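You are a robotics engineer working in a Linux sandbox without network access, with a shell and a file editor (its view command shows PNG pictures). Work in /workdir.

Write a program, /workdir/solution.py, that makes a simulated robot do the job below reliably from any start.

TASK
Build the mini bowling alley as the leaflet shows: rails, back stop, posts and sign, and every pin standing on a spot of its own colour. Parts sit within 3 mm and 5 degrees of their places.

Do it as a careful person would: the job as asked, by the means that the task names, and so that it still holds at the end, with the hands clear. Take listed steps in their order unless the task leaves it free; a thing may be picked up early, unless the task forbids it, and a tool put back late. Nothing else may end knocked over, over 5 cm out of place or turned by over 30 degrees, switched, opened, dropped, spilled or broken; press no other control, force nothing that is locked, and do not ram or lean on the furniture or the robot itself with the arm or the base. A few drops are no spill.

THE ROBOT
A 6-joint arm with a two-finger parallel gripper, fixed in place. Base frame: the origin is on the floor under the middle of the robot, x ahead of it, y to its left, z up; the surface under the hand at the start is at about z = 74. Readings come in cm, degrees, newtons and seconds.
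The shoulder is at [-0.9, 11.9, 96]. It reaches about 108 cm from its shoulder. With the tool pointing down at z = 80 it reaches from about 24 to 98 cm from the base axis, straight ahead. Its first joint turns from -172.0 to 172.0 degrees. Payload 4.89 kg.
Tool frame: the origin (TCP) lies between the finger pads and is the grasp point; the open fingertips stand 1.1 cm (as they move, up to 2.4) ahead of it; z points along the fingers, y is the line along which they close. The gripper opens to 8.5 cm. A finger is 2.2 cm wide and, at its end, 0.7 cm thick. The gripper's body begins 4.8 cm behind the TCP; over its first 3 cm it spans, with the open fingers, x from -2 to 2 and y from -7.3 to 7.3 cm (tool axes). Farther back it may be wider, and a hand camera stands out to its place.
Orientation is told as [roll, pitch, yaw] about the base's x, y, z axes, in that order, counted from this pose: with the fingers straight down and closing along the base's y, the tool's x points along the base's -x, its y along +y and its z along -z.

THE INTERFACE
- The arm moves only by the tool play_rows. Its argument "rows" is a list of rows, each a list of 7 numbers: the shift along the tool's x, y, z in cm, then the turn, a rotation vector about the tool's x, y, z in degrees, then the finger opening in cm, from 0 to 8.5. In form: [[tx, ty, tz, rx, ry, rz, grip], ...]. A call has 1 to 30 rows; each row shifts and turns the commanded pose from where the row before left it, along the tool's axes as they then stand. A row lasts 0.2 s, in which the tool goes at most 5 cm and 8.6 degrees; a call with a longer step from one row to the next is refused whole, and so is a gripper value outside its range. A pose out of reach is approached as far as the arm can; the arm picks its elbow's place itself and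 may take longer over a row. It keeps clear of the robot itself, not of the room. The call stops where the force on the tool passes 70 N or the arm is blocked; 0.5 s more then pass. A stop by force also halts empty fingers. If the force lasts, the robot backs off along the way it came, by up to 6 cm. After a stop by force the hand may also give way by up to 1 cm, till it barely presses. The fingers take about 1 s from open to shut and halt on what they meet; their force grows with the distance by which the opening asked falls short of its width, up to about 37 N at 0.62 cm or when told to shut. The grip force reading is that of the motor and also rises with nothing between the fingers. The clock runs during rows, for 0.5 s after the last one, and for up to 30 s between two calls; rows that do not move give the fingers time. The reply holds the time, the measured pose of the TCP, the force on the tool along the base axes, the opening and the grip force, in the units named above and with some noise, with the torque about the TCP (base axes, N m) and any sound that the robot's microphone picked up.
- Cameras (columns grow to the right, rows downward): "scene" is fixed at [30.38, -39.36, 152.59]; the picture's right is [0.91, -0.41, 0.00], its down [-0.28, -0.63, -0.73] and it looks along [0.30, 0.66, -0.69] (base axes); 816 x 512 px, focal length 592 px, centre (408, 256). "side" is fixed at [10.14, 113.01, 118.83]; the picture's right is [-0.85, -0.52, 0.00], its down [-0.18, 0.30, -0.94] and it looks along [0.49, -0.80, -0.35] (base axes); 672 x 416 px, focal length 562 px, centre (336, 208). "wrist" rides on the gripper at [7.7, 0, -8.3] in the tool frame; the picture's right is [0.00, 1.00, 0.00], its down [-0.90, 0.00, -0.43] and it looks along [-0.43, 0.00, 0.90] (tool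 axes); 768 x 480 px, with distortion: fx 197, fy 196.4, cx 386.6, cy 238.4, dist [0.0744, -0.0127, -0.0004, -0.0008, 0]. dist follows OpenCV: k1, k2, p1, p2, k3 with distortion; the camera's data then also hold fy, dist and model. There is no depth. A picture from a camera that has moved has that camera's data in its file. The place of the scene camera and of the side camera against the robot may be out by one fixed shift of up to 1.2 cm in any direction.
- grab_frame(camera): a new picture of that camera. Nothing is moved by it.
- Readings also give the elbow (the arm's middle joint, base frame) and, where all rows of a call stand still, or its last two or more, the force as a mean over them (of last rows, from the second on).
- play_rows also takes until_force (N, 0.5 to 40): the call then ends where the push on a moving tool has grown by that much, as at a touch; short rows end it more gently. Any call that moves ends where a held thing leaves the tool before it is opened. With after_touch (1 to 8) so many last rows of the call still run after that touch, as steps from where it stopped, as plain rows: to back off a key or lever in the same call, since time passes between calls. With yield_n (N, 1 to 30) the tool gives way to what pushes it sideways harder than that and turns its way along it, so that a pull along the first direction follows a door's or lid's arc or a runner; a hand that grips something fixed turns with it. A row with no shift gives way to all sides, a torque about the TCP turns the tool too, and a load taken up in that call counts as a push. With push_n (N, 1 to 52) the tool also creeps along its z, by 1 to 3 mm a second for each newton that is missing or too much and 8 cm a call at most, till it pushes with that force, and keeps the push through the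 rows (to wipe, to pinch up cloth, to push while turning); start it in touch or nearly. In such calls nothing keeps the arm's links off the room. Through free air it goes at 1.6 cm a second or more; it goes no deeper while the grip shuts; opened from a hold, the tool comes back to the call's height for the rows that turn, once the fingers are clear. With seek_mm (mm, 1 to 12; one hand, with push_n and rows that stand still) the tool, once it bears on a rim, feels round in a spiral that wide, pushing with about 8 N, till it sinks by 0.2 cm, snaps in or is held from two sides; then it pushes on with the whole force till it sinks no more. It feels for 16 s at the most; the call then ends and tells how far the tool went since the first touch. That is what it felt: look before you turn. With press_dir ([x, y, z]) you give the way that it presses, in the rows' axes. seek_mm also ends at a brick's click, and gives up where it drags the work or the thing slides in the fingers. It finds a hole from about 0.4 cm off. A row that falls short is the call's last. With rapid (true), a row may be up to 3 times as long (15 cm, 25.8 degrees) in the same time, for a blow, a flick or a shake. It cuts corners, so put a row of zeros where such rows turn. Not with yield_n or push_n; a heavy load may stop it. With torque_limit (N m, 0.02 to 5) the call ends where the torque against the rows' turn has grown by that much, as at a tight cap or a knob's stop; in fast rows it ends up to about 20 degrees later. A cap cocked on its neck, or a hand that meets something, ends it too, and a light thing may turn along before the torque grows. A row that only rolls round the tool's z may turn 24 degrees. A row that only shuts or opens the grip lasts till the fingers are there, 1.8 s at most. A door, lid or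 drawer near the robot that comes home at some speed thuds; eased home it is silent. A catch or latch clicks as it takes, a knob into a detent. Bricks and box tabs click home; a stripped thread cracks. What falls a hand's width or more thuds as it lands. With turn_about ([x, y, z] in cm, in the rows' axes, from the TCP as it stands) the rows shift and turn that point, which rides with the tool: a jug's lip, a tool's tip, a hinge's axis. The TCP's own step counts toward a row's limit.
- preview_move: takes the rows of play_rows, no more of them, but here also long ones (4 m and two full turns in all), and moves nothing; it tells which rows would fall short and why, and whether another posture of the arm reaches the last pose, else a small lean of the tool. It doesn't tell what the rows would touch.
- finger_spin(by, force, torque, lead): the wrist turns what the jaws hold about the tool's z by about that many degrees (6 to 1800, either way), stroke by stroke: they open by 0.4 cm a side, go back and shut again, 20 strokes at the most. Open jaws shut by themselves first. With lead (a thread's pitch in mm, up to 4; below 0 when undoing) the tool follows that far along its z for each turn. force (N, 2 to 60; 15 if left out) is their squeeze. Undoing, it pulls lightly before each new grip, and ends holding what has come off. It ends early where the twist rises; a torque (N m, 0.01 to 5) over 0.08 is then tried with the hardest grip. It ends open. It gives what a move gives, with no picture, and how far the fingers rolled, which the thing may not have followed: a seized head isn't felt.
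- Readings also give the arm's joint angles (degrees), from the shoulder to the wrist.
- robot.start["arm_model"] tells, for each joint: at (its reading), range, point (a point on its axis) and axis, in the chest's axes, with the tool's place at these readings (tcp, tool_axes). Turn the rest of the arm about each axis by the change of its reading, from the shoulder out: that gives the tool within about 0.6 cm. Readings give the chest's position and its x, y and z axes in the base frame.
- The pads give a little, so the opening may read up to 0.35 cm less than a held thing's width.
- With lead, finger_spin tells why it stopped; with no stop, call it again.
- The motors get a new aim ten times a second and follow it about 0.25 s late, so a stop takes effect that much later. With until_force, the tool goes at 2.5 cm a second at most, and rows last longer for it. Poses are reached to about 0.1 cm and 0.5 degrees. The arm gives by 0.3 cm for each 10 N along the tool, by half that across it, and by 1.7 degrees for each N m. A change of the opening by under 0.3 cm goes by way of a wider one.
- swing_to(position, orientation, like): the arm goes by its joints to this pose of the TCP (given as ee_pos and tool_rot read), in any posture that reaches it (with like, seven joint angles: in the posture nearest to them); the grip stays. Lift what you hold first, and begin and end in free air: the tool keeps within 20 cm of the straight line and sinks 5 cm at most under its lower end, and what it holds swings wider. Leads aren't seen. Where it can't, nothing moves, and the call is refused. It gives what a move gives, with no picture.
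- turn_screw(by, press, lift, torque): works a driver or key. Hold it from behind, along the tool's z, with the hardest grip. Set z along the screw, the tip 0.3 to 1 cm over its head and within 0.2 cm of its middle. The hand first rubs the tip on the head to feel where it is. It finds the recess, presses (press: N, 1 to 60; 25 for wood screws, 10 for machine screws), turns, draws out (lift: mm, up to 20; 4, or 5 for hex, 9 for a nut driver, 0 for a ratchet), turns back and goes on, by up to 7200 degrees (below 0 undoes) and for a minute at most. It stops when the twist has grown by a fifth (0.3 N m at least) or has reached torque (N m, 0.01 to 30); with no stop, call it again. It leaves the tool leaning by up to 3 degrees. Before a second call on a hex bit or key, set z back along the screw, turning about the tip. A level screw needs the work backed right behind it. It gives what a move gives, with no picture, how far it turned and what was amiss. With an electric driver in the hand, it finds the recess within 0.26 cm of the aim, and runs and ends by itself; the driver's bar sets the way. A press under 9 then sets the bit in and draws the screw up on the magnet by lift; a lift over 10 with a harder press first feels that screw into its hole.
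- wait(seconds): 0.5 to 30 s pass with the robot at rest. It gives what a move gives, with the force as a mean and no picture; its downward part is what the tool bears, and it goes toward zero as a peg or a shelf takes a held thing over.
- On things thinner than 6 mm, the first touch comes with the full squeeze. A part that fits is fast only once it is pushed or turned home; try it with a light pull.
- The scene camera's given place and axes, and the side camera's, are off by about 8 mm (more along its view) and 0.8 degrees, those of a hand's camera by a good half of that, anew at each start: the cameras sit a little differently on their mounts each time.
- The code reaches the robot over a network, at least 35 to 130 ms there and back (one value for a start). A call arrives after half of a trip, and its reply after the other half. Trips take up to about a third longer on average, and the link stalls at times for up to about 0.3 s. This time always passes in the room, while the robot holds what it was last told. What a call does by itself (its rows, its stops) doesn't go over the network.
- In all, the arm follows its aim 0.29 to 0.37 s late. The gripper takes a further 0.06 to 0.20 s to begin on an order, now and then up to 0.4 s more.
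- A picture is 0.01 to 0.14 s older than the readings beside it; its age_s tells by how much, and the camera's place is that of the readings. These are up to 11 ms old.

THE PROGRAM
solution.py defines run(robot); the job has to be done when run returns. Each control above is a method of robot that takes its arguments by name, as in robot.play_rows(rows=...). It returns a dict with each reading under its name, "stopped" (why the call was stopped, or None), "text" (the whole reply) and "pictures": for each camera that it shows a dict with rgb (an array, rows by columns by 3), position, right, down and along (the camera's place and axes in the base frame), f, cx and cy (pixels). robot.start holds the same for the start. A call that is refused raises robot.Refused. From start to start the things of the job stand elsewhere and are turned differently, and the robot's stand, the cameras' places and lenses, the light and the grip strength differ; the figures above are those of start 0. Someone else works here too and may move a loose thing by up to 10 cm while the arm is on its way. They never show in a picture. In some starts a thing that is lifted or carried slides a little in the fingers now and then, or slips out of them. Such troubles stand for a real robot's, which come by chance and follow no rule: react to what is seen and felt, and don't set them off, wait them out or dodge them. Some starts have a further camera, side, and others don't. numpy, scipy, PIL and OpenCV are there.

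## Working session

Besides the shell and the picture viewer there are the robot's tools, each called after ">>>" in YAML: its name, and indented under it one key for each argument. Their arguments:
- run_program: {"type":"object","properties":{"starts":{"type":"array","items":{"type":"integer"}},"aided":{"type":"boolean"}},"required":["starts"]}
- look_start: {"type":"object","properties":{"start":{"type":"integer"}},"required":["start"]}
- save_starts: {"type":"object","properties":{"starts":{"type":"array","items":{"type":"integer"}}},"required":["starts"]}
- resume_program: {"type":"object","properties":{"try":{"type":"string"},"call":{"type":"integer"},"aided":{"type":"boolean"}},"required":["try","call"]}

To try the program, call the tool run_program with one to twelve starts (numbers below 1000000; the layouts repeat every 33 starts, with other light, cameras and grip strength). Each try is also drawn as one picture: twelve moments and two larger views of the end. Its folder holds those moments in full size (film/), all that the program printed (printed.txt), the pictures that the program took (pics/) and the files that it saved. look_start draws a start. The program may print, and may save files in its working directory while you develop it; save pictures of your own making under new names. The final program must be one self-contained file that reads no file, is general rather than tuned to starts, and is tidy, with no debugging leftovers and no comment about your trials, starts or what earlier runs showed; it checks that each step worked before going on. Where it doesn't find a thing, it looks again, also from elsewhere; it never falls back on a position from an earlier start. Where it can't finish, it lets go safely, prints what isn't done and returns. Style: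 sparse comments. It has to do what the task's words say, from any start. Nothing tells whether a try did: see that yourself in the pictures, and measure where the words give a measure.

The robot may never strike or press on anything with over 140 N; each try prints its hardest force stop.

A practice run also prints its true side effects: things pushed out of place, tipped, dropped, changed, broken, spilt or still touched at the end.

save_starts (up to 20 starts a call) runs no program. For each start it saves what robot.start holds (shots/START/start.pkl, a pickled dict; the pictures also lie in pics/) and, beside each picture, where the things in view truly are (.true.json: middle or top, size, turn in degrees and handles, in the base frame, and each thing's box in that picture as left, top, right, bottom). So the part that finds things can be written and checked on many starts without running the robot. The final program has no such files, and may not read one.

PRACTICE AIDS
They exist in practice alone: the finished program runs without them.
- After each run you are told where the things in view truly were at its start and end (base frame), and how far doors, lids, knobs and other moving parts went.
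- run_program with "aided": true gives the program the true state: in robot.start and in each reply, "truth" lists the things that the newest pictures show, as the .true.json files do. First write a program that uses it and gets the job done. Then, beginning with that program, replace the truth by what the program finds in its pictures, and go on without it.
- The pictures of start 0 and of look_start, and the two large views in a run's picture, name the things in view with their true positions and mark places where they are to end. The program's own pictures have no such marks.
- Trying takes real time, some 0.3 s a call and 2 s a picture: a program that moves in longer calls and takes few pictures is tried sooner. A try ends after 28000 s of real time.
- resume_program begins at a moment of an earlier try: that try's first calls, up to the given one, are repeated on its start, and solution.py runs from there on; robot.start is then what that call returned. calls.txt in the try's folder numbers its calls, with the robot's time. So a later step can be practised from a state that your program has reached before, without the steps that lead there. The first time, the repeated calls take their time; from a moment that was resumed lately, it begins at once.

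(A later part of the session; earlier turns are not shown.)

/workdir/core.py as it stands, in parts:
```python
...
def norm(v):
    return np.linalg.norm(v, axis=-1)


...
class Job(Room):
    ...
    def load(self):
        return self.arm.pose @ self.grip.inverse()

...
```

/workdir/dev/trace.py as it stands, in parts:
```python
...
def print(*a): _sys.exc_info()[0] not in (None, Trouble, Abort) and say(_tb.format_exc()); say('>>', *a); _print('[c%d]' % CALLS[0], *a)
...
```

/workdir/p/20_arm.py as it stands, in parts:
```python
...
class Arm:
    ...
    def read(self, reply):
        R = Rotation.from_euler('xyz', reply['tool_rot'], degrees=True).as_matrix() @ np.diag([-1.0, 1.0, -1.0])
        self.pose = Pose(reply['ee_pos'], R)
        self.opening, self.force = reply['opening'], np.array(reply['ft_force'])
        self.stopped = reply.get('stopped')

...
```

```bash
cd /workdir; cat ev.py | head -40; cat > res046.txt <<'EOF'
178: rail [31.4, -50.0, 78.4]; rail [45.3, -63.8, 78.4]; back [25.9, -69.3, 80.4]; post [18.7, -66.8, 83.0]; post [28.6, -76.7, 83.0]; sign [23.7, -71.7, 88.5]; red [36.9, -58.4, 80.5]; yellow [35.7, -62.9, 80.5]; yellow [32.6, -59.6, 80.5]; green [34.4, -67.2, 80.5]; green [31.5, -64.1, 80.5]; green [28.2, -60.8, 80.5]; blue [23.8, -62.0, 80.5]; blue [27.1, -65.3, 80.5]; blue [33.4, -71.5, 80.5]; blue [30.4, -68.4, 80.5]
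180: rail [47.6, 16.8, 78.4]; rail [67.2, 16.8, 78.4]; back [57.4, -0.7, 80.4]; post [64.4, -4.0, 83.0]; post [50.4, -4.0, 83.0]; sign [57.4, -4.0, 88.5]; red [57.4, 14.9, 80.5]; yellow [55.2, 10.9, 80.5]; yellow [59.7, 10.9, 80.5]; green [52.9, 6.9, 80.5]; green [57.3, 6.9, 80.5]; green [61.9, 7.0, 80.5]; blue [55.2, 3.0, 80.5]; blue [50.6, 3.0, 80.5]; blue [64.3, 3.0, 80.5]; blue [59.8, 3.1, 80.5]
182: rail [47.6, 21.5, 78.4]; rail [67.2, 21.6, 78.4]; back [57.6, 3.9, 80.4]; post [50.5, 0.7, 83.0]; post [64.5, 0.8, 83.0]; sign [57.4, 0.7, 88.5]; red [57.3, 19.4, 80.5]; yellow [55.1, 15.6, 80.5]; yellow [59.6, 15.6, 80.5]; green [52.9, 11.6, 80.5]; green [61.9, 11.8, 80.5]; green [57.3, 11.8, 80.5]; blue [59.7, 7.7, 80.5]; blue [64.3, 7.8, 80.5]; blue [55.2, 7.8, 80.5]; blue [50.7, 7.7, 80.5]
EOF
python ev.py < res046.txt
```

```text
"""usage: python ev.py <<< 'name: end list'   (frame of the lane from posts and rails)"""
import sys,re,numpy as np
from scipy.optimize import least_squares
SP=[(4.5*(i-(3-r)/2),-12.88+3.897*r,c) for r,c in enumerate(('blue','green','yellow','red')) for i in range(4-r)]
for line in sys.stdin:
    if '[' not in line: continue
    name,rest=line.split(':',1)
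    T=[(m[0].strip(),np.array([float(x) for x in m[1].split(',')]),float(m[2] or 0)) for m in re.findall(r'([a-z ]+?) (?:middle )?\[([^\]]+)\](?:, turned| t)? ?(-?[\d.]+)?',rest)]
    g=lambda k:[t for t in T if k in t[0]]
    po=np.array([t[1][:2] for t in g('post')]); ra=np.array([t[1][:2] for t in g('rail')])
    y=ra.mean(0)-po.mean(0); a0=np.arctan2(y[1],y[0])-np.pi/2
    def loc(v,p): c,s=np.cos(v[2]),np.sin(v[2]); return (p-v[:2])@np.array([[c,-s],[s,c]])
    def res(v):
        P=loc(v,po); P=P[np.argsort(P[:,0])]-[[-7,-20],[7,-20]]; R=loc(v,ra); R=R[np.argsort(R[:,0])]-[[-9.8,.78],[9.8,.78]]
        return np.r_[P.ravel(),R[:,0],.3*R[:,1]]
    v=least_squares(res,np.r_[po.mean(0)+20*y/np.linalg.norm(y),a0]).x
    out=[];worst=0
    for n,p,yaw in T:
        q=np.r_[loc(v,p[:2]),p[2]]
        tg={'rail':[(-9.8,.78,78.4),(9.8,.78,78.4)],'back':[(0,-16.75,80.4)],'post':[(-7,-20,83.03),(7,-20,83.03)],'sign':[(0,-20,88.5)]}
        k=[k for k in tg if k in n]
        tt=tg[k[0]] if k else [(x,y_,80.5) for x,y_,c in SP if c in n]
        e=min(np.linalg.norm(q-t) for t in tt); worst=max(worst,e)
        out.append('%s%.2f'%((k[0] if k else n)[:2],e))
    print(name,'lane %.2f %.2f %.1f'%(v[0],v[1],np.degrees(v[2])),'n',len(T),'WORST %.2f'%worst,' '.join(out))
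178 lane 37.73 -57.54 -44.8 n 16 WORST 0.23 ra0.11 ra0.10 ba0.13 po0.04 po0.05 si0.06 re0.02 ye0.18 ye0.06 gr0.23 gr0.21 gr0.06 bl0.10 bl0.21 bl0.09 bl0.19
180 lane 57.40 16.00 0.0 n 16 WORST 0.19 ra0.02 ra0.02 ba0.05 po0.03 po0.03 si0.00 re0.09 ye0.05 ye0.05 gr0.12 gr0.16 gr0.02 bl0.13 bl0.13 bl0.19 bl0.15
182 lane 57.40 20.75 0.3 n 16 WORST 0.19 ra0.02 ra0.02 ba0.15 po0.03 po0.03 si0.12 re0.19 ye0.09 ye0.11 gr0.15 gr0.05 gr0.15 bl0.18 bl0.14 bl0.06 bl0.14
```

View /workdir/runs/046_start182/film.png

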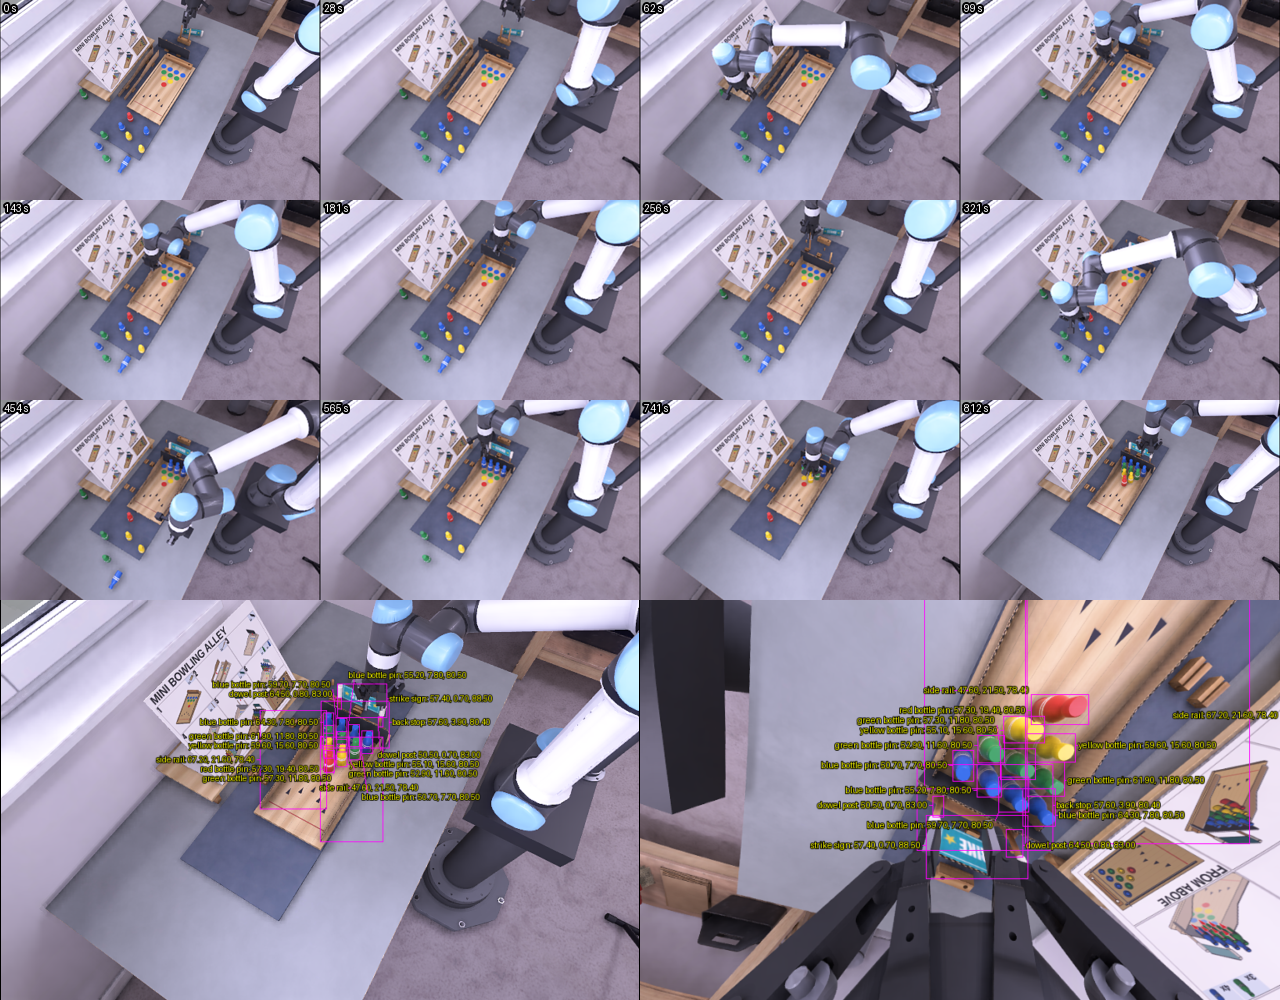

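>>> run_program:
  starts: [185,189,190]

```text
start 185: the program ran to its end; ended at 691 s after 429 calls; force stops 0; side effects: none; picture: runs/047_start185/film.png
truly, at the start (base frame, cm): side rail middle [76.8, 16.0, 78.2], turned -90.0 degrees; side rail middle [81.0, 16.0, 78.2], turned -90.0 degrees; back stop middle [70.0, -10.5, 79.3], turned 0.0 degrees; dowel post middle [65.0, -22.5, 81.6], turned -90.0 degrees; dowel post middle [71.0, -22.5, 81.6], turned -90.0 degrees; strike sign middle [58.2, -20.7, 77.6], turned -124.0 degrees; red bottle pin middle [57.0, 50.2, 79.1], turned -29.0 degrees; yellow bottle pin middle [70.5, 43.1, 79.1], turned 35.0 degrees; yellow bottle pin middle [60.6, 58.2, 79.1], turned 31.0 degrees; green bottle pin middle [59.5, 67.7, 78.2], turned -168.0 degrees; green bottle pin middle [88.2, 49.9, 75.5], turned 85.0 degrees; green bottle pin middle [90.9, 52.3, 78.2], turned 166.0 degrees; blue bottle pin middle [45.4, 48.4, 78.2], turned 8.0 degrees; blue bottle pin middle [63.6, 52.5, 79.1], turned -95.0 degrees; blue bottle pin middle [54.9, 41.8, 79.1], turned -63.0 degrees; blue bottle pin middle [68.0, 69.4, 78.2], turned -129.0 degrees
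truly, at the end (base frame, cm): side rail middle [52.6, 16.9, 78.4], turned -90.0 degrees; side rail middle [72.2, 16.8, 78.4], turned -90.0 degrees; back stop middle [62.5, -0.8, 80.4], turned 0.0 degrees; dowel post middle [69.4, -4.0, 83.0], turned -90.0 degrees; dowel post middle [55.4, -4.0, 83.0], turned 120.0 degrees; strike sign middle [62.4, -4.0, 88.5], turned -180.0 degrees; red bottle pin middle [62.4, 15.0, 80.5], turned 16.0 degrees; yellow bottle pin middle [60.2, 10.9, 80.5], turned 50.0 degrees; yellow bottle pin middle [64.6, 10.9, 80.5], turned -14.0 degrees; green bottle pin middle [57.9, 6.9, 80.5], turned -138.0 degrees; green bottle pin middle [67.1, 7.0, 80.5], turned -57.0 degrees; green bottle pin middle [62.4, 7.0, 80.5], turned 45.0 degrees; blue bottle pin middle [55.7, 3.0, 80.5], turned 23.0 degrees; blue bottle pin middle [64.8, 3.1, 80.5], turned -80.0 degrees; blue bottle pin middle [69.2, 3.2, 80.5], turned -77.0 degrees; blue bottle pin middle [60.2, 3.1, 80.5], turned 117.0 degrees
The bowling alley is built.

start 189: the program ran to its end; ended at 687 s after 403 calls; force stops 0; side effects: none; picture: runs/047_start189/film.png
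truly, at the start (base frame, cm): side rail middle [71.8, 26.0, 78.2], turned -90.0 degrees; side rail middle [76.0, 26.0, 78.2], turned -90.0 degrees; back stop middle [65.0, -0.5, 79.3], turned 0.0 degrees; dowel post middle [60.0, -12.5, 81.6], turned -90.0 degrees; dowel post middle [66.0, -12.5, 81.6], turned -90.0 degrees; strike sign middle [66.5, -6.5, 77.6], turned 0.0 degrees; red bottle pin middle [43.1, 74.1, 78.2], turned 108.0 degrees; yellow bottle pin middle [83.8, 58.5, 75.5], turned -90.0 degrees; yellow bottle pin middle [56.7, 66.2, 79.1], turned 8.0 degrees; green bottle pin middle [62.0, 65.5, 79.1], turned -90.0 degrees; green bottle pin middle [49.4, 62.9, 79.1], turned -134.0 degrees; green bottle pin middle [67.4, 76.0, 78.2], turned -169.0 degrees; blue bottle pin middle [48.6, 51.6, 79.1], turned 106.0 degrees; blue bottle pin middle [37.9, 58.7, 78.2], turned 123.0 degrees; blue bottle pin middle [61.1, 52.0, 79.1], turned 176.0 degrees; blue bottle pin middle [59.1, 57.9, 79.1], turned 39.0 degrees
truly, at the end (base frame, cm): side rail middle [47.4, 26.7, 78.4], turned -90.0 degrees; side rail middle [66.9, 26.7, 78.4], turned -90.0 degrees; back stop middle [57.1, 9.1, 80.4], turned 0.0 degrees; dowel post middle [64.2, 5.9, 83.0], turned -90.0 degrees; dowel post middle [50.1, 5.9, 83.0], turned 120.0 degrees; strike sign middle [57.1, 5.9, 88.5], turned 0.0 degrees; red bottle pin middle [57.1, 24.6, 80.5], turned 108.0 degrees; yellow bottle pin middle [59.3, 20.9, 80.5], turned -165.0 degrees; yellow bottle pin middle [54.8, 20.7, 80.5], turned 8.0 degrees; green bottle pin middle [52.6, 16.8, 80.5], turned -75.0 degrees; green bottle pin middle [57.0, 16.9, 80.5], turned -149.0 degrees; green bottle pin middle [61.5, 16.8,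 80.5], turned 71.0 degrees; blue bottle pin middle [50.4, 12.9, 80.5], turned 1.0 degrees; blue bottle pin middle [63.8, 12.9, 80.5], turned 48.0 degrees; blue bottle pin middle [59.3, 12.9, 80.5], turned 162.0 degrees; blue bottle pin middle [54.8, 12.9, 80.5], turned 39.0 degrees
The bowling alley is built.

start 190: the program ran to its end; ended at 898 s after 552 calls; force stops 0; side effects: none; picture: runs/047_start190/film.png
truly, at the start (base frame, cm): side rail middle [81.8, 21.0, 78.2], turned -90.0 degrees; side rail middle [86.0, 21.0, 78.2], turned -90.0 degrees; back stop middle [75.0, -5.5, 79.3], turned 0.0 degrees; dowel post middle [70.0, -17.5, 81.6], turned -90.0 degrees; dowel post middle [76.0, -17.5, 81.6], turned -90.0 degrees; strike sign middle [65.8, -12.6, 77.6], turned 0.0 degrees; red bottle pin middle [70.4, 47.8, 79.1], turned 10.0 degrees; yellow bottle pin middle [73.3, 61.8, 79.1], turned -107.0 degrees; yellow bottle pin middle [67.7, 56.3, 79.1], turned -91.0 degrees; green bottle pin middle [66.4, 62.9, 79.1], turned -48.0 degrees; green bottle pin middle [92.9, 52.3, 75.5], turned 88.0 degrees; green bottle pin middle [81.7, 62.9, 79.1], turned -177.0 degrees; blue bottle pin middle [58.3, 47.7, 79.1], turned -143.0 degrees; blue bottle pin middle [72.0, 54.3, 79.1], turned -90.0 degrees; blue bottle pin middle [65.3, 71.6, 78.2], turned -25.0 degrees; blue bottle pin middle [51.7, 57.8, 75.5], turned 90.0 degrees
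truly, at the end (base frame, cm): side rail middle [57.6, 21.9, 78.4], turned -90.0 degrees; side rail middle [77.2, 21.9, 78.4], turned -90.0 degrees; back stop middle [67.3, 4.3, 80.4], turned 0.0 degrees; dowel post middle [74.3, 1.0, 83.0], turned -90.0 degrees; dowel post middle [60.4, 1.0, 83.0], turned 117.0 degrees; strike sign middle [67.4, 1.0, 88.5], turned 0.0 degrees; red bottle pin middle [67.5, 19.7, 80.5], turned 10.0 degrees; yellow bottle pin middle [69.7, 15.7, 80.5], turned -166.0 degrees; yellow bottle pin middle [65.1, 15.7, 80.5], turned -46.0 degrees; green bottle pin middle [62.9, 11.9, 80.5], turned -32.0 degrees; green bottle pin middle [71.9, 12.0, 80.5], turned -4.0 degrees; green bottle pin middle [67.4, 12.1, 80.5], turned -73.0 degrees; blue bottle pin middle [69.6, 8.1, 80.5], turned 127.0 degrees; blue bottle pin middle [60.7, 8.1, 80.5], turned -165.0 degrees; blue bottle pin middle [65.2, 8.0, 80.5], turned 95.0 degrees; blue bottle pin middle [74.0, 7.9, 80.5], turned 89.0 degrees
pin: the hand met something on its way in
pin: the hand met something on its way in
pin: the hand met something on its way in
The bowling alley is built.
```

```bash
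cd /workdir; cat > res047.txt <<'EOF'
185: rail [52.6, 16.9, 78.4]; rail [72.2, 16.8, 78.4]; back [62.5, -0.8, 80.4]; post [69.4, -4.0, 83.0]; post [55.4, -4.0, 83.0]; sign [62.4, -4.0, 88.5]; red [62.4, 15.0, 80.5]; yellow [60.2, 10.9, 80.5]; yellow [64.6, 10.9, 80.5]; green [57.9, 6.9, 80.5]; green [67.1, 7.0, 80.5]; green [62.4, 7.0, 80.5]; blue [55.7, 3.0, 80.5]; blue [64.8, 3.1, 80.5]; blue [69.2, 3.2, 80.5]; blue [60.2, 3.1, 80.5]
189: rail [47.4, 26.7, 78.4]; rail [66.9, 26.7, 78.4]; back [57.1, 9.1, 80.4]; post [64.2, 5.9, 83.0]; post [50.1, 5.9, 83.0]; sign [57.1, 5.9, 88.5]; red [57.1, 24.6, 80.5]; yellow [59.3, 20.9, 80.5]; yellow [54.8, 20.7, 80.5]; green [52.6, 16.8, 80.5]; green [57.0, 16.9, 80.5]; green [61.5, 16.8, 80.5]; blue [50.4, 12.9, 80.5]; blue [63.8, 12.9, 80.5]; blue [59.3, 12.9, 80.5]; blue [54.8, 12.9, 80.5]
190: rail [57.6, 21.9, 78.4]; rail [77.2, 21.9, 78.4]; back [67.3, 4.3, 80.4]; post [74.3, 1.0, 83.0]; post [60.4, 1.0, 83.0]; sign [67.4, 1.0, 88.5]; red [67.5, 19.7, 80.5]; yellow [69.7, 15.7, 80.5]; yellow [65.1, 15.7, 80.5]; green [62.9, 11.9, 80.5]; green [71.9, 12.0, 80.5]; green [67.4, 12.1, 80.5]; blue [69.6, 8.1, 80.5]; blue [60.7, 8.1, 80.5]; blue [65.2, 8.0, 80.5]; blue [74.0, 7.9, 80.5]
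EOF
python ev.py < res047.txt; ls runs/047_start190/pics | wc -l; awk '{print $4}' runs/047_start190/calls.txt | sort | uniq -c
```

```text
185 lane 62.40 16.01 -0.0 n 16 WORST 0.20 ra0.11 ra0.02 ba0.12 po0.03 po0.03 si0.01 re0.18 ye0.05 ye0.05 gr0.12 gr0.20 gr0.02 bl0.14 bl0.15 bl0.09 bl0.06
189 lane 57.15 25.90 -0.0 n 16 WORST 0.19 ra0.05 ra0.05 ba0.07 po0.06 po0.06 si0.05 re0.12 ye0.13 ye0.15 gr0.13 gr0.15 gr0.19 bl0.12 bl0.16 bl0.16 bl0.16
190 lane 67.39 21.01 -0.1 n 16 WORST 0.25 ra0.09 ra0.13 ba0.07 po0.06 po0.06 si0.05 re0.16 ye0.23 ye0.23 gr0.14 gr0.03 gr0.08 bl0.03 bl0.09 bl0.16 bl0.25
378
    186 grab_frame
    366 play_rows
```

View /workdir/runs/047_start190/film.png

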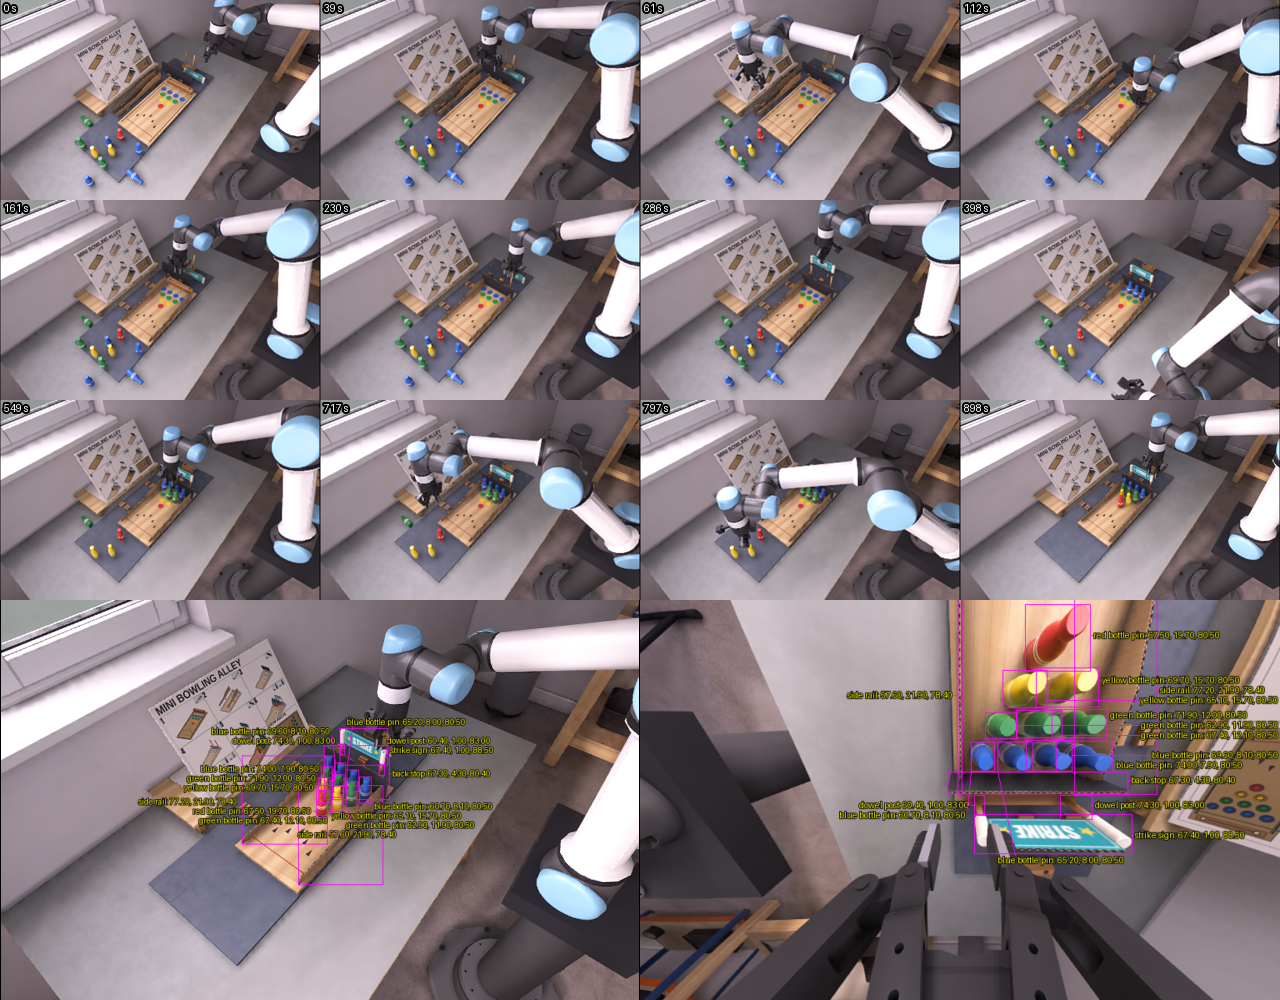

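```bash
cd /workdir; cat > res04x.txt <<'EOF'
137: rail [38.2, -42.9, 78.4]; rail [52.1, -56.8, 78.4]; back [32.7, -62.3, 80.4]; post [35.4, -69.4, 83.0]; post [25.5, -59.5, 83.0]; sign [30.4, -64.4, 88.5]; red [43.6, -51.2, 80.5]; yellow [39.4, -52.5, 80.5]; yellow [42.6, -55.7, 80.5]; green [41.4, -60.0, 80.5]; green [38.1, -56.7, 80.5]; green [35.1, -53.6, 80.5]; blue [40.1, -64.4, 80.5]; blue [30.6, -54.6, 80.5]; blue [37.0, -61.1, 80.5]; blue [34.0, -57.9, 80.5]
139: rail [47.6, 26.8, 78.4]; rail [67.2, 26.9, 78.4]; back [57.4, 9.3, 80.4]; post [64.4, 6.0, 83.0]; post [50.4, 6.0, 83.0]; sign [57.4, 5.9, 88.5]; red [57.5, 24.8, 80.5]; yellow [59.7, 20.8, 80.5]; yellow [55.1, 20.7, 80.5]; green [52.9, 17.1, 80.5]; green [61.9, 17.1, 80.5]; green [57.3, 17.0, 80.5]; blue [59.7, 12.9, 80.5]; blue [64.2, 13.0, 80.5]; blue [55.2, 13.1, 80.5]; blue [50.7, 13.2, 80.5]
164: rail [67.2, 21.8, 78.4]; rail [47.6, 21.8, 78.4]; back [57.4, 4.2, 80.4]; post [64.4, 1.0, 83.0]; post [50.4, 1.0, 83.0]; sign [57.4, 1.0, 88.5]; red [57.3, 19.8, 80.5]; yellow [59.7, 15.8, 80.5]; yellow [55.3, 15.8, 80.5]; green [61.9, 12.0, 80.5]; green [57.3, 11.8, 80.5]; green [52.9, 12.0, 80.5]; blue [64.2, 8.0, 80.5]; blue [50.5, 8.0, 80.5]; blue [59.6, 8.1, 80.5]; blue [55.2, 8.0, 80.5]
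167: rail [47.6, 26.8, 78.4]; rail [67.2, 26.7, 78.4]; back [57.4, 9.1, 80.4]; post [64.4, 6.0, 83.0]; post [50.4, 6.0, 83.0]; sign [57.4, 6.0, 88.5]; red [57.4, 24.8, 80.5]; yellow [59.6, 20.9, 80.5]; yellow [55.1, 20.9, 80.5]; green [52.9, 16.9, 80.5]; green [57.5, 17.1, 80.5]; green [61.9, 16.9, 80.5]; blue [59.6, 13.2, 80.5]; blue [50.8, 13.1, 80.5]; blue [64.0, 13.2, 80.5]; blue [55.2, 13.1, 80.5]
168: rail [47.6, 16.9, 78.4]; rail [67.2, 16.8, 78.4]; back [57.4, -0.7, 80.4]; post [64.4, -4.0, 83.0]; post [50.4, -4.0, 83.0]; sign [57.4, -4.0, 88.5]; red [57.4, 14.7, 80.5]; yellow [59.7, 10.8, 80.5]; yellow [55.1, 10.7, 80.5]; green [52.8, 6.9, 80.5]; green [61.9, 7.0, 80.5]; green [57.3, 6.8, 80.5]; blue [59.8, 3.0, 80.5]; blue [64.2, 3.2, 80.5]; blue [55.2, 3.0, 80.5]; blue [50.6, 3.0, 80.5]
169: rail [49.5, 31.1, 78.4]; rail [63.3, 44.8, 78.4]; back [68.7, 25.3, 80.4]; post [76.0, 28.0, 83.0]; post [66.0, 18.2, 83.0]; sign [71.0, 23.1, 88.5]; red [57.8, 36.5, 80.5]; yellow [59.1, 32.2, 80.5]; yellow [62.3, 35.3, 80.5]; green [63.4, 30.9, 80.5]; green [60.1, 27.8, 80.5]; green [66.5, 34.0, 80.5]; blue [70.8, 32.8, 80.5]; blue [61.4, 23.4, 80.5]; blue [64.4, 26.5, 80.5]; blue [67.7, 29.7, 80.5]
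173: rail [47.6, 26.7, 78.4]; rail [67.2, 26.7, 78.4]; back [57.5, 9.1, 80.4]; post [64.5, 5.9, 83.0]; post [50.5, 5.8, 83.0]; sign [57.5, 5.9, 88.5]; red [57.3, 24.6, 80.5]; yellow [59.6, 20.8, 80.5]; yellow [55.2, 20.7, 80.5]; green [61.9, 16.8, 80.5]; green [52.9, 16.7, 80.5]; green [57.4, 16.7, 80.5]; blue [50.7, 12.9, 80.5]; blue [59.6, 13.0, 80.5]; blue [55.1, 12.9, 80.5]; blue [64.2, 12.9, 80.5]
174: rail [47.6, 16.9, 78.4]; rail [67.2, 16.9, 78.4]; back [57.4, -0.6, 80.4]; post [64.4, -4.0, 83.0]; post [50.4, -4.0, 83.0]; sign [57.4, -4.0, 88.5]; red [57.3, 14.8, 80.5]; yellow [59.6, 10.9, 80.5]; yellow [55.1, 10.9, 80.5]; green [52.9, 6.9, 80.5]; green [61.9, 6.9, 80.5]; green [57.5, 7.0, 80.5]; blue [59.7, 3.1, 80.5]; blue [64.2, 3.0, 80.5]; blue [50.6, 3.2, 80.5]; blue [55.1, 3.1, 80.5]
175: rail [47.4, -23.1, 78.4]; rail [67.0, -23.2, 78.4]; back [57.2, -40.7, 80.4]; post [50.3, -44.0, 83.0]; post [64.3, -44.0, 83.0]; sign [57.3, -44.1, 88.5]; red [57.3, -25.3, 80.5]; yellow [55.0, -29.1, 80.5]; yellow [59.4, -29.1, 80.5]; green [52.7, -33.1, 80.5]; green [57.1, -33.1, 80.5]; green [61.8, -33.0, 80.5]; blue [50.5, -37.0, 80.5]; blue [63.9, -36.9, 80.5]; blue [59.4, -37.0, 80.5]; blue [55.0, -37.0, 80.5]
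EOF
cat > ev2.py <<'EOF'
import re
src=open('ev.py').read()
src=src.replace("        e=min(","        if not k: D.append((q-min(tt,key=lambda t:np.linalg.norm(q-t)))[:2])\n        e=min(").replace("out=[];worst=0","out=[];worst=0;D=[]")
src=src[:src.index("    print(name")]+"    D=np.array(D); ALL.append(D); print(name,'lane %.2f %.2f'%tuple(v[:2]),'mean',D.mean(0).round(2),'sd',D.std(0).round(2))\n"
ALL=[]
exec(src)
A=np.concatenate(ALL); print(A.mean(0),A.std(0))
EOF
cat res04x.txt res046.txt res047.txt | python ev2.py; for r in runs/04[345]_start*; do echo $r $(grep -h "\] lane " $r/trace.txt | cut -d' ' -f4- | tr '\n' ';' | cut -c1-200); done; ls shots | head -3; python - <<'EOF'
import json,glob
f=sorted(glob.glob('/workdir/shots/0/**/*.true.json',recursive=True))
print(f)
t=json.load(open(f[0])); print(json.dumps(t)[:900])
EOF
```

```text
137 lane 44.63 -50.35 mean [ 0.01 -0.11] sd [0.09 0.06]
139 lane 57.40 26.01 mean [ 0.02 -0.05] sd [0.06 0.11]
164 lane 57.40 21.00 mean [-0.01 -0.09] sd [0.09 0.06]
167 lane 57.40 26.00 mean [-0. -0.] sd [0.08 0.07]
168 lane 57.40 16.01 mean [-0.   -0.11] sd [0.07 0.08]
169 lane 56.98 37.37 mean [ 0.02 -0.09] sd [0.08 0.05]
173 lane 57.40 25.86 mean [-0.06 -0.07] sd [0.04 0.06]
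174 lane 57.40 16.01 mean [-0.01 -0.05] sd [0.06 0.06]
175 lane 57.22 -23.99 mean [-0.04 -0.08] sd [0.07 0.04]
178 lane 37.73 -57.54 mean [ 0.07 -0.08] sd [0.08 0.07]
180 lane 57.40 16.00 mean [ 0.03 -0.06] sd [0.07 0.07]
182 lane 57.40 20.75 mean [-0.05 -0.09] sd [0.06 0.07]
185 lane 62.40 16.01 mean [ 0.05 -0.01] sd [0.07 0.08]
189 lane 57.15 25.90 mean [-0.09 -0.09] sd [0.04 0.07]
190 lane 67.39 21.01 mean [ 0.02 -0.11] sd [0.06 0.1 ]
[-0.00224431 -0.07286438] [0.08156198 0.07860311]
runs/043_start137 lane [ 44.82 -50.5 76.33] -45.00;lane moved [-0.11 0.03 0. ] 0.19;lane moved [-0.21 -0.03 0. ] -0.05;lane moved [ 0.09 -0.05 0. ] -0.25;
runs/043_start139 lane [57.4 25.98 76.31] 0.00;
runs/043_start164 lane [57.38 20.98 76.33] 0.02;lane moved [-0.04 0.05 0. ] -0.08;lane moved [ 0.04 -0.07 0. ] 0.04;
runs/044_start167 lane [57.4 25.98 76.34] -0.03;
runs/044_start168 lane [57.38 15.98 76.34] 0.04;
runs/044_start169 lane [57.58 37.73 76.34] 45.05;lane moved [-0.72 0.18 0. ] -0.64;lane moved [ 0.06 -0.05 0. ] 0.02;
runs/045_start173 lane [57.4 25.98 76.33] 0.01;lane moved [-0.01 -0.16 0. ] 0.26;
runs/045_start174 lane [57.39 16.01 76.33] 0.03;
runs/045_start175 lane [ 57.39 -24. 76.32] 0.07;lane moved [-0.18 -0.02 0. ] -0.15;lane moved [0.04 0.02 0. ] 0.16;
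0
1
10
['/workdir/shots/0/pics/000_scene.true.json', '/workdir/shots/0/pics/000_side.true.json', '/workdir/shots/0/pics/000_wrist.true.json']
{"time_s": 0.0, "things": [{"name": "side rail", "centre": [71.8, 26.0, 78.2], "size": [38.4, 0.3, 6.1], "yaw": -90.0, "tilt": 0, "foot_top_z": [75.2, 81.3], "box": [428, 206, 538, 352]}, {"name": "side rail", "centre": [76.0, 26.0, 78.2], "size": [38.4, 0.3, 6.1], "yaw": -90.0, "tilt": 0, "foot_top_z": [75.2, 81.3], "box": [447, 200, 561, 343]}, {"name": "back stop", "centre": [65.0, -0.5, 79.3], "size": [22.8, 0.3, 8.2], "yaw": 0.0, "tilt": 0, "foot_top_z": [75.2, 83.4], "box": [453, 345, 594, 433]}, {"name": "dowel post", "centre": [60.0, -12.5, 81.6], "size": [1.0, 1.0, 13.5], "yaw": -90.0, "tilt": 0, "foot_top_z": [74.9, 88.4], "box": [536, 434, 556, 483]}, {"name": "dowel post", "centre": [66.0, -12.5, 81.6], "size": [1.0, 1.0, 13.5], "yaw": -90.0, "tilt": 0, "foot_top_z": [74.9, 88.4], "box": [574, 416, 597, 464]}, {"name": "strike sign", "centre": [67.3, -4.2, 77.6], "size": [15.
```

>>> run_program:
  starts: [196,176,179]

```text
start 196: the program ran to its end; ended at 714 s after 410 calls; force stops 0; side effects: none; picture: runs/048_start196/film.png
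truly, at the start (base frame, cm): side rail middle [71.8, 16.0, 78.2], turned -90.0 degrees; side rail middle [76.0, 16.0, 78.2], turned -90.0 degrees; back stop middle [65.0, -10.5, 79.3], turned 0.0 degrees; dowel post middle [60.0, -22.5, 81.6], turned -90.0 degrees; dowel post middle [66.0, -22.5, 81.6], turned -90.0 degrees; strike sign middle [54.5, -15.2, 77.6], turned -165.0 degrees; red bottle pin middle [61.4, 44.3, 79.1], turned 134.0 degrees; yellow bottle pin middle [85.2, 45.4, 78.2], turned -159.0 degrees; yellow bottle pin middle [48.2, 57.7, 79.1], turned -133.0 degrees; green bottle pin middle [56.4, 62.9, 78.2], turned 34.0 degrees; green bottle pin middle [82.7, 51.2, 78.2], turned -143.0 degrees; green bottle pin middle [40.3, 40.3, 75.5], turned 90.0 degrees; blue bottle pin middle [46.7, 50.5, 79.1], turned -32.0 degrees; blue bottle pin middle [52.2, 52.2, 79.1], turned -36.0 degrees; blue bottle pin middle [77.8, 65.8, 75.5], turned 179.0 degrees; blue bottle pin middle [69.0, 57.9, 79.1], turned -85.0 degrees
truly, at the end (base frame, cm): side rail middle [47.6, 16.8, 78.4], turned -90.0 degrees; side rail middle [67.2, 16.8, 78.4], turned -90.0 degrees; back stop middle [57.3, -0.7, 80.4], turned 0.0 degrees; dowel post middle [50.4, -4.0, 83.0], turned 150.0 degrees; dowel post middle [64.4, -4.0, 83.0], turned -90.0 degrees; strike sign middle [57.4, -4.0, 88.5], turned 180.0 degrees; red bottle pin middle [57.5, 14.9, 80.5], turned 134.0 degrees; yellow bottle pin middle [59.6, 10.7, 80.5], turned 156.0 degrees; yellow bottle pin middle [55.1, 10.9, 80.5], turned -133.0 degrees; green bottle pin middle [52.9, 7.1, 80.5], turned 65.0 degrees; green bottle pin middle [57.4, 7.1, 80.5], turned 127.0 degrees; green bottle pin middle [61.9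, 7.1, 80.5], turned 74.0 degrees; blue bottle pin middle [55.2, 3.2, 80.5], turned -46.0 degrees; blue bottle pin middle [59.6, 3.0, 80.5], turned -37.0 degrees; blue bottle pin middle [64.2, 3.2, 80.5], turned -1.0 degrees; blue bottle pin middle [50.7, 3.1, 80.5], turned 171.0 degrees
The bowling alley is built.

start 176: the program ran to its end; ended at 596 s after 370 calls; force stops 0; side effects: none; picture: runs/048_start176/film.png
truly, at the start (base frame, cm): side rail middle [55.0, -60.7, 78.2], turned -135.0 degrees; side rail middle [58.0, -63.6, 78.2], turned -135.0 degrees; back stop middle [31.5, -74.6, 79.3], turned -45.0 degrees; dowel post middle [19.4, -79.5, 81.6], turned -135.0 degrees; dowel post middle [23.7, -83.8, 81.6], turned -135.0 degrees; strike sign middle [14.2, -71.5, 77.6], turned 5.0 degrees; red bottle pin middle [62.6, -4.2, 78.2], turned 57.0 degrees; yellow bottle pin middle [89.7, -56.0, 78.2], turned 111.0 degrees; yellow bottle pin middle [64.9, -25.0, 79.1], turned 36.0 degrees; green bottle pin middle [78.4, -16.1, 78.2], turned 74.0 degrees; green bottle pin middle [77.7, -39.8, 79.1], turned 132.0 degrees; green bottle pin middle [84.6, -32.3, 79.1], turned -34.0 degrees; blue bottle pin middle [68.4, -15.8, 79.1], turned -148.0 degrees; blue bottle pin middle [74.9, -23.0, 79.1], turned -78.0 degrees; blue bottle pin middle [62.4, -17.5, 79.1], turned -130.0 degrees; blue bottle pin middle [86.9, -26.5, 78.2], turned 85.0 degrees
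truly, at the end (base frame, cm): side rail middle [38.4, -42.7, 78.4], turned -136.0 degrees; side rail middle [52.0, -56.8, 78.4], turned -136.0 degrees; back stop middle [32.5, -62.0, 80.4], turned -46.0 degrees; dowel post middle [35.2, -69.3, 83.0], turned -136.0 degrees; dowel post middle [25.4, -59.2, 83.0], turned 89.0 degrees; strike sign middle [30.4, -64.3, 88.5], turned -46.0 degrees; red bottle pin middle [43.7, -51.1, 80.5], turned 86.0 degrees; yellow bottle pin middle [42.4, -55.5, 80.5], turned 155.0 degrees; yellow bottle pin middle [39.4, -52.2, 80.5], turned 35.0 degrees; green bottle pin middle [41.3, -60.0, 80.5], turned 73.0 degrees; green bottle pin middle [38.1, -56.7, 80.5], turned 145.0 degrees; green bottle pin middle [35.0, -53.3, 80.5], turned -4.0 degrees; blue bottle pin middle [40.0, -64.0, 80.5], turned 136.0 degrees; blue bottle pin middle [33.7, -57.7, 80.5], turned -94.0 degrees; blue bottle pin middle [30.7, -54.4, 80.5], turned 138.0 degrees; blue bottle pin middle [36.9, -60.9, 80.5], turned 84.0 degrees
The bowling alley is built.

start 179: the program ran to its end; ended at 599 s after 384 calls; force stops 0; side effects: none; picture: runs/048_start179/film.png
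truly, at the start (base frame, cm): side rail middle [81.8, -14.0, 78.2], turned -90.0 degrees; side rail middle [86.0, -14.0, 78.2], turned -90.0 degrees; back stop middle [75.0, -40.5, 79.3], turned 0.0 degrees; dowel post middle [70.0, -52.5, 81.6], turned -90.0 degrees; dowel post middle [76.0, -52.5, 81.6], turned -90.0 degrees; strike sign middle [66.6, -64.4, 76.7], turned 151.0 degrees; red bottle pin middle [59.0, 19.5, 79.1], turned 75.0 degrees; yellow bottle pin middle [84.2, 28.5, 79.1], turned -69.0 degrees; yellow bottle pin middle [59.4, 24.7, 79.1], turned 180.0 degrees; green bottle pin middle [67.4, 34.7, 78.2], turned -41.0 degrees; green bottle pin middle [85.5, 17.0, 79.1], turned 66.0 degrees; green bottle pin middle [86.7, 11.6, 79.1], turned -10.0 degrees; blue bottle pin middle [66.5, 18.5, 79.1], turned -10.0 degrees; blue bottle pin middle [57.5, 12.9, 79.1], turned -21.0 degrees; blue bottle pin middle [73.9, 24.4, 79.1], turned -149.0 degrees; blue bottle pin middle [65.6, 11.3, 79.1], turned 46.0 degrees
truly, at the end (base frame, cm): side rail middle [57.6, -13.1, 78.4], turned -90.0 degrees; side rail middle [77.2, -13.2, 78.4], turned -90.0 degrees; back stop middle [67.3, -30.8, 80.4], turned 0.0 degrees; dowel post middle [60.4, -34.0, 83.0], turned 60.0 degrees; dowel post middle [74.4, -34.0, 83.0], turned -90.0 degrees; strike sign middle [67.4, -34.0, 88.5], turned 180.0 degrees; red bottle pin middle [67.4, -15.2, 80.5], turned 135.0 degrees; yellow bottle pin middle [65.2, -19.0, 80.5], turned -24.0 degrees; yellow bottle pin middle [69.7, -19.0, 80.5], turned 135.0 degrees; green bottle pin middle [72.1, -23.0, 80.5], turned 18.0 degrees; green bottle pin middle [63.0, -23.0, 80.5], turned 96.0 degrees; green bottle pin middle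 [67.5, -23.1, 80.5], turned 66.0 degrees; blue bottle pin middle [69.8, -26.8, 80.5], turned -85.0 degrees; blue bottle pin middle [74.3, -27.0, 80.5], turned -36.0 degrees; blue bottle pin middle [65.1, -27.0, 80.5], turned -150.0 degrees; blue bottle pin middle [60.6, -26.8, 80.5], turned 92.0 degrees
The bowling alley is built.
```

```bash
cd /workdir; cat > res048.txt <<'EOF'
196: rail [47.6, 16.8, 78.4]; rail [67.2, 16.8, 78.4]; back [57.3, -0.7, 80.4]; post [50.4, -4.0, 83.0]; post [64.4, -4.0, 83.0]; sign [57.4, -4.0, 88.5]; red [57.5, 14.9, 80.5]; yellow [59.6, 10.7, 80.5]; yellow [55.1, 10.9, 80.5]; green [52.9, 7.1, 80.5]; green [57.4, 7.1, 80.5]; green [61.9, 7.1, 80.5]; blue [55.2, 3.2, 80.5]; blue [59.6, 3.0, 80.5]; blue [64.2, 3.2, 80.5]; blue [50.7, 3.1, 80.5]
176: rail [38.4, -42.7, 78.4]; rail [52.0, -56.8, 78.4]; back [32.5, -62.0, 80.4]; post [35.2, -69.3, 83.0]; post [25.4, -59.2, 83.0]; sign [30.4, -64.3, 88.5]; red [43.7, -51.1, 80.5]; yellow [42.4, -55.5, 80.5]; yellow [39.4, -52.2, 80.5]; green [41.3, -60.0, 80.5]; green [38.1, -56.7, 80.5]; green [35.0, -53.3, 80.5]; blue [40.0, -64.0, 80.5]; blue [33.7, -57.7, 80.5]; blue [30.7, -54.4, 80.5]; blue [36.9, -60.9, 80.5]
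179: rail [57.6, -13.1, 78.4]; rail [77.2, -13.2, 78.4]; back [67.3, -30.8, 80.4]; post [60.4, -34.0, 83.0]; post [74.4, -34.0, 83.0]; sign [67.4, -34.0, 88.5]; red [67.4, -15.2, 80.5]; yellow [65.2, -19.0, 80.5]; yellow [69.7, -19.0, 80.5]; green [72.1, -23.0, 80.5]; green [63.0, -23.0, 80.5]; green [67.5, -23.1, 80.5]; blue [69.8, -26.8, 80.5]; blue [74.3, -27.0, 80.5]; blue [65.1, -27.0, 80.5]; blue [60.6, -26.8, 80.5]
EOF
python ev.py < res048.txt; cp solution.py final_v14.py; rm -rf p_bak_ctx14; cp -r p p_bak_ctx14
```

```text
196 lane 57.40 16.00 0.0 n 16 WORST 0.22 ra0.02 ra0.02 ba0.11 po0.03 po0.03 si0.00 re0.13 ye0.22 ye0.05 gr0.08 gr0.08 gr0.08 bl0.09 bl0.13 bl0.09 bl0.05
176 lane 44.64 -50.30 -45.8 n 16 WORST 0.21 ra0.05 ra0.03 ba0.13 po0.05 po0.04 si0.12 re0.09 ye0.16 ye0.04 gr0.21 gr0.16 gr0.07 bl0.16 bl0.14 bl0.04 bl0.07
179 lane 67.40 -13.99 -0.0 n 16 WORST 0.20 ra0.11 ra0.02 ba0.11 po0.03 po0.03 si0.01 re0.02 ye0.09 ye0.09 gr0.20 gr0.10 gr0.16 bl0.17 bl0.20 bl0.14 bl0.09
```

>>> run_program:
  starts: [1008,2001,3026]

```text
start 1008: the program ran to its end; ended at 629 s after 403 calls; force stops 0; side effects: none; picture: runs/049_start1008/film.png
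truly, at the start (base frame, cm): side rail middle [76.8, -19.0, 78.2], turned -90.0 degrees; side rail middle [81.0, -19.0, 78.2], turned -90.0 degrees; back stop middle [70.0, -45.5, 79.3], turned 0.0 degrees; dowel post middle [65.0, -57.5, 81.6], turned -90.0 degrees; dowel post middle [71.0, -57.5, 81.6], turned -90.0 degrees; strike sign middle [56.7, -61.5, 77.6], turned 7.0 degrees; red bottle pin middle [54.3, 8.8, 79.1], turned -135.0 degrees; yellow bottle pin middle [57.5, 15.4, 79.1], turned 115.0 degrees; yellow bottle pin middle [44.4, 23.1, 78.2], turned -169.0 degrees; green bottle pin middle [67.6, 7.5, 79.1], turned -179.0 degrees; green bottle pin middle [55.2, 22.6, 79.1], turned 52.0 degrees; green bottle pin middle [68.6, 15.3, 79.1], turned -98.0 degrees; blue bottle pin middle [60.8, 8.1, 79.1], turned -90.0 degrees; blue bottle pin middle [62.9, 15.0, 79.1], turned 110.0 degrees; blue bottle pin middle [54.3, 31.3, 78.2], turned 80.0 degrees; blue bottle pin middle [89.1, 24.3, 78.2], turned 127.0 degrees
truly, at the end (base frame, cm): side rail middle [52.7, -17.8, 78.4], turned -91.0 degrees; side rail middle [72.2, -18.1, 78.4], turned -91.0 degrees; back stop middle [62.1, -35.4, 80.4], turned -1.0 degrees; dowel post middle [69.1, -38.9, 83.0], turned -91.0 degrees; dowel post middle [55.1, -38.6, 83.0], turned 119.0 degrees; strike sign middle [62.1, -38.7, 88.5], turned -1.0 degrees; red bottle pin middle [62.5, -20.1, 80.5], turned -136.0 degrees; yellow bottle pin middle [64.7, -23.9, 80.5], turned 114.0 degrees; yellow bottle pin middle [60.1, -23.8, 80.5], turned -170.0 degrees; green bottle pin middle [66.7, -27.8, 80.5], turned -151.0 degrees; green bottle pin middle [62.2, -27.7, 80.5], turned 21.0 degrees; green bottle pin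 middle [57.8, -27.8, 80.5], turned -54.0 degrees; blue bottle pin middle [55.5, -31.5, 80.5], turned 166.0 degrees; blue bottle pin middle [59.9, -31.6, 80.5], turned 110.0 degrees; blue bottle pin middle [69.0, -31.6, 80.5], turned 4.0 degrees; blue bottle pin middle [64.5, -31.7, 80.5], turned 110.0 degrees
The bowling alley is built.

start 2001: the program ran to its end; ended at 642 s after 416 calls; force stops 0; side effects: none; picture: runs/049_start2001/film.png
truly, at the start (base frame, cm): side rail middle [76.8, 26.0, 78.2], turned -90.0 degrees; side rail middle [81.0, 26.0, 78.2], turned -90.0 degrees; back stop middle [70.0, -0.5, 79.3], turned 0.0 degrees; dowel post middle [65.0, -12.5, 81.6], turned -90.0 degrees; dowel post middle [71.0, -12.5, 81.6], turned -90.0 degrees; strike sign middle [54.8, -4.9, 77.6], turned 180.0 degrees; red bottle pin middle [52.9, 53.5, 79.1], turned 76.0 degrees; yellow bottle pin middle [75.9, 72.5, 78.2], turned -178.0 degrees; yellow bottle pin middle [50.6, 72.9, 78.2], turned -150.0 degrees; green bottle pin middle [54.3, 59.0, 79.1], turned -112.0 degrees; green bottle pin middle [65.9, 67.7, 79.1], turned 158.0 degrees; green bottle pin middle [88.7, 65.8, 78.2], turned 92.0 degrees; blue bottle pin middle [57.4, 64.8, 79.1], turned 45.0 degrees; blue bottle pin middle [66.5, 74.1, 78.2], turned 20.0 degrees; blue bottle pin middle [67.4, 58.8, 79.1], turned -90.0 degrees; blue bottle pin middle [75.3, 55.9, 79.1], turned -37.0 degrees
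truly, at the end (base frame, cm): side rail middle [72.2, 26.6, 78.4], turned -91.0 degrees; side rail middle [52.7, 26.9, 78.4], turned -91.0 degrees; back stop middle [62.2, 9.1, 80.4], turned -1.0 degrees; dowel post middle [55.2, 6.1, 83.0], turned 149.0 degrees; dowel post middle [69.2, 5.9, 83.0], turned -91.0 degrees; strike sign middle [62.2, 5.9, 88.5], turned 179.0 degrees; red bottle pin middle [62.4, 24.7, 80.5], turned 105.0 degrees; yellow bottle pin middle [64.6, 20.9, 80.5], turned 46.0 degrees; yellow bottle pin middle [60.1, 20.9, 80.5], turned -135.0 degrees; green bottle pin middle [57.9, 16.9, 80.5], turned -83.0 degrees; green bottle pin middle [62.3, 17.0, 80.5], turned 97.0 degrees; green bottle pin middle [66.8, 16.9, 80.5], turned -73.0 degrees; blue bottle pin middle [55.5, 13.2, 80.5], turned -61.0 degrees; blue bottle pin middle [59.9, 13.2, 80.5], turned 149.0 degrees; blue bottle pin middle [64.4, 13.0, 80.5], turned 134.0 degrees; blue bottle pin middle [69.0, 13.0, 80.5], turned -113.0 degrees
The bowling alley is built.

start 3026: the program ran to its end; ended at 600 s after 375 calls; force stops 0; side effects: none; picture: runs/049_start3026/film.png
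truly, at the start (base frame, cm): side rail middle [55.0, -60.7, 78.2], turned -135.0 degrees; side rail middle [58.0, -63.7, 78.2], turned -135.0 degrees; back stop middle [31.5, -74.6, 79.3], turned -45.0 degrees; dowel post middle [19.4, -79.6, 81.6], turned -135.0 degrees; dowel post middle [23.7, -83.8, 81.6], turned -135.0 degrees; strike sign middle [11.6, -73.7, 77.6], turned -43.0 degrees; red bottle pin middle [63.5, -20.4, 79.1], turned 54.0 degrees; yellow bottle pin middle [77.3, -43.4, 79.1], turned -123.0 degrees; yellow bottle pin middle [74.1, -14.6, 78.2], turned 159.0 degrees; green bottle pin middle [68.0, -16.7, 79.1], turned 141.0 degrees; green bottle pin middle [89.5, -49.7, 78.2], turned -63.0 degrees; green bottle pin middle [57.4, -26.7, 79.1], turned -7.0 degrees; blue bottle pin middle [66.5, -29.6, 79.1], turned 118.0 degrees; blue bottle pin middle [73.2, -21.3, 79.1], turned -161.0 degrees; blue bottle pin middle [86.8, -42.6, 78.2], turned 78.0 degrees; blue bottle pin middle [88.4, -20.6, 78.2], turned 141.0 degrees
truly, at the end (base frame, cm): side rail middle [38.5, -43.0, 78.4], turned -135.0 degrees; side rail middle [52.3, -56.8, 78.4], turned -135.0 degrees; back stop middle [32.9, -62.3, 80.4], turned -45.0 degrees; dowel post middle [35.6, -69.6, 83.0], turned -135.0 degrees; dowel post middle [25.7, -59.7, 83.0], turned 45.0 degrees; strike sign middle [30.6, -64.6, 88.5], turned -45.0 degrees; red bottle pin middle [43.9, -51.4, 80.5], turned 55.0 degrees; yellow bottle pin middle [39.7, -52.5, 80.5], turned -62.0 degrees; yellow bottle pin middle [42.7, -55.8, 80.5], turned 159.0 degrees; green bottle pin middle [35.2, -53.7, 80.5], turned 171.0 degrees; green bottle pin middle [41.6, -60.1, 80.5], turned 131.0 degrees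; green bottle pin middle [38.5, -56.9, 80.5], turned -21.0 degrees; blue bottle pin middle [37.2, -61.3, 80.5], turned 127.0 degrees; blue bottle pin middle [30.9, -54.9, 80.5], turned 109.0 degrees; blue bottle pin middle [34.0, -58.1, 80.5], turned -11.0 degrees; blue bottle pin middle [40.4, -64.4, 80.5], turned 125.0 degrees
The bowling alley is built.
```

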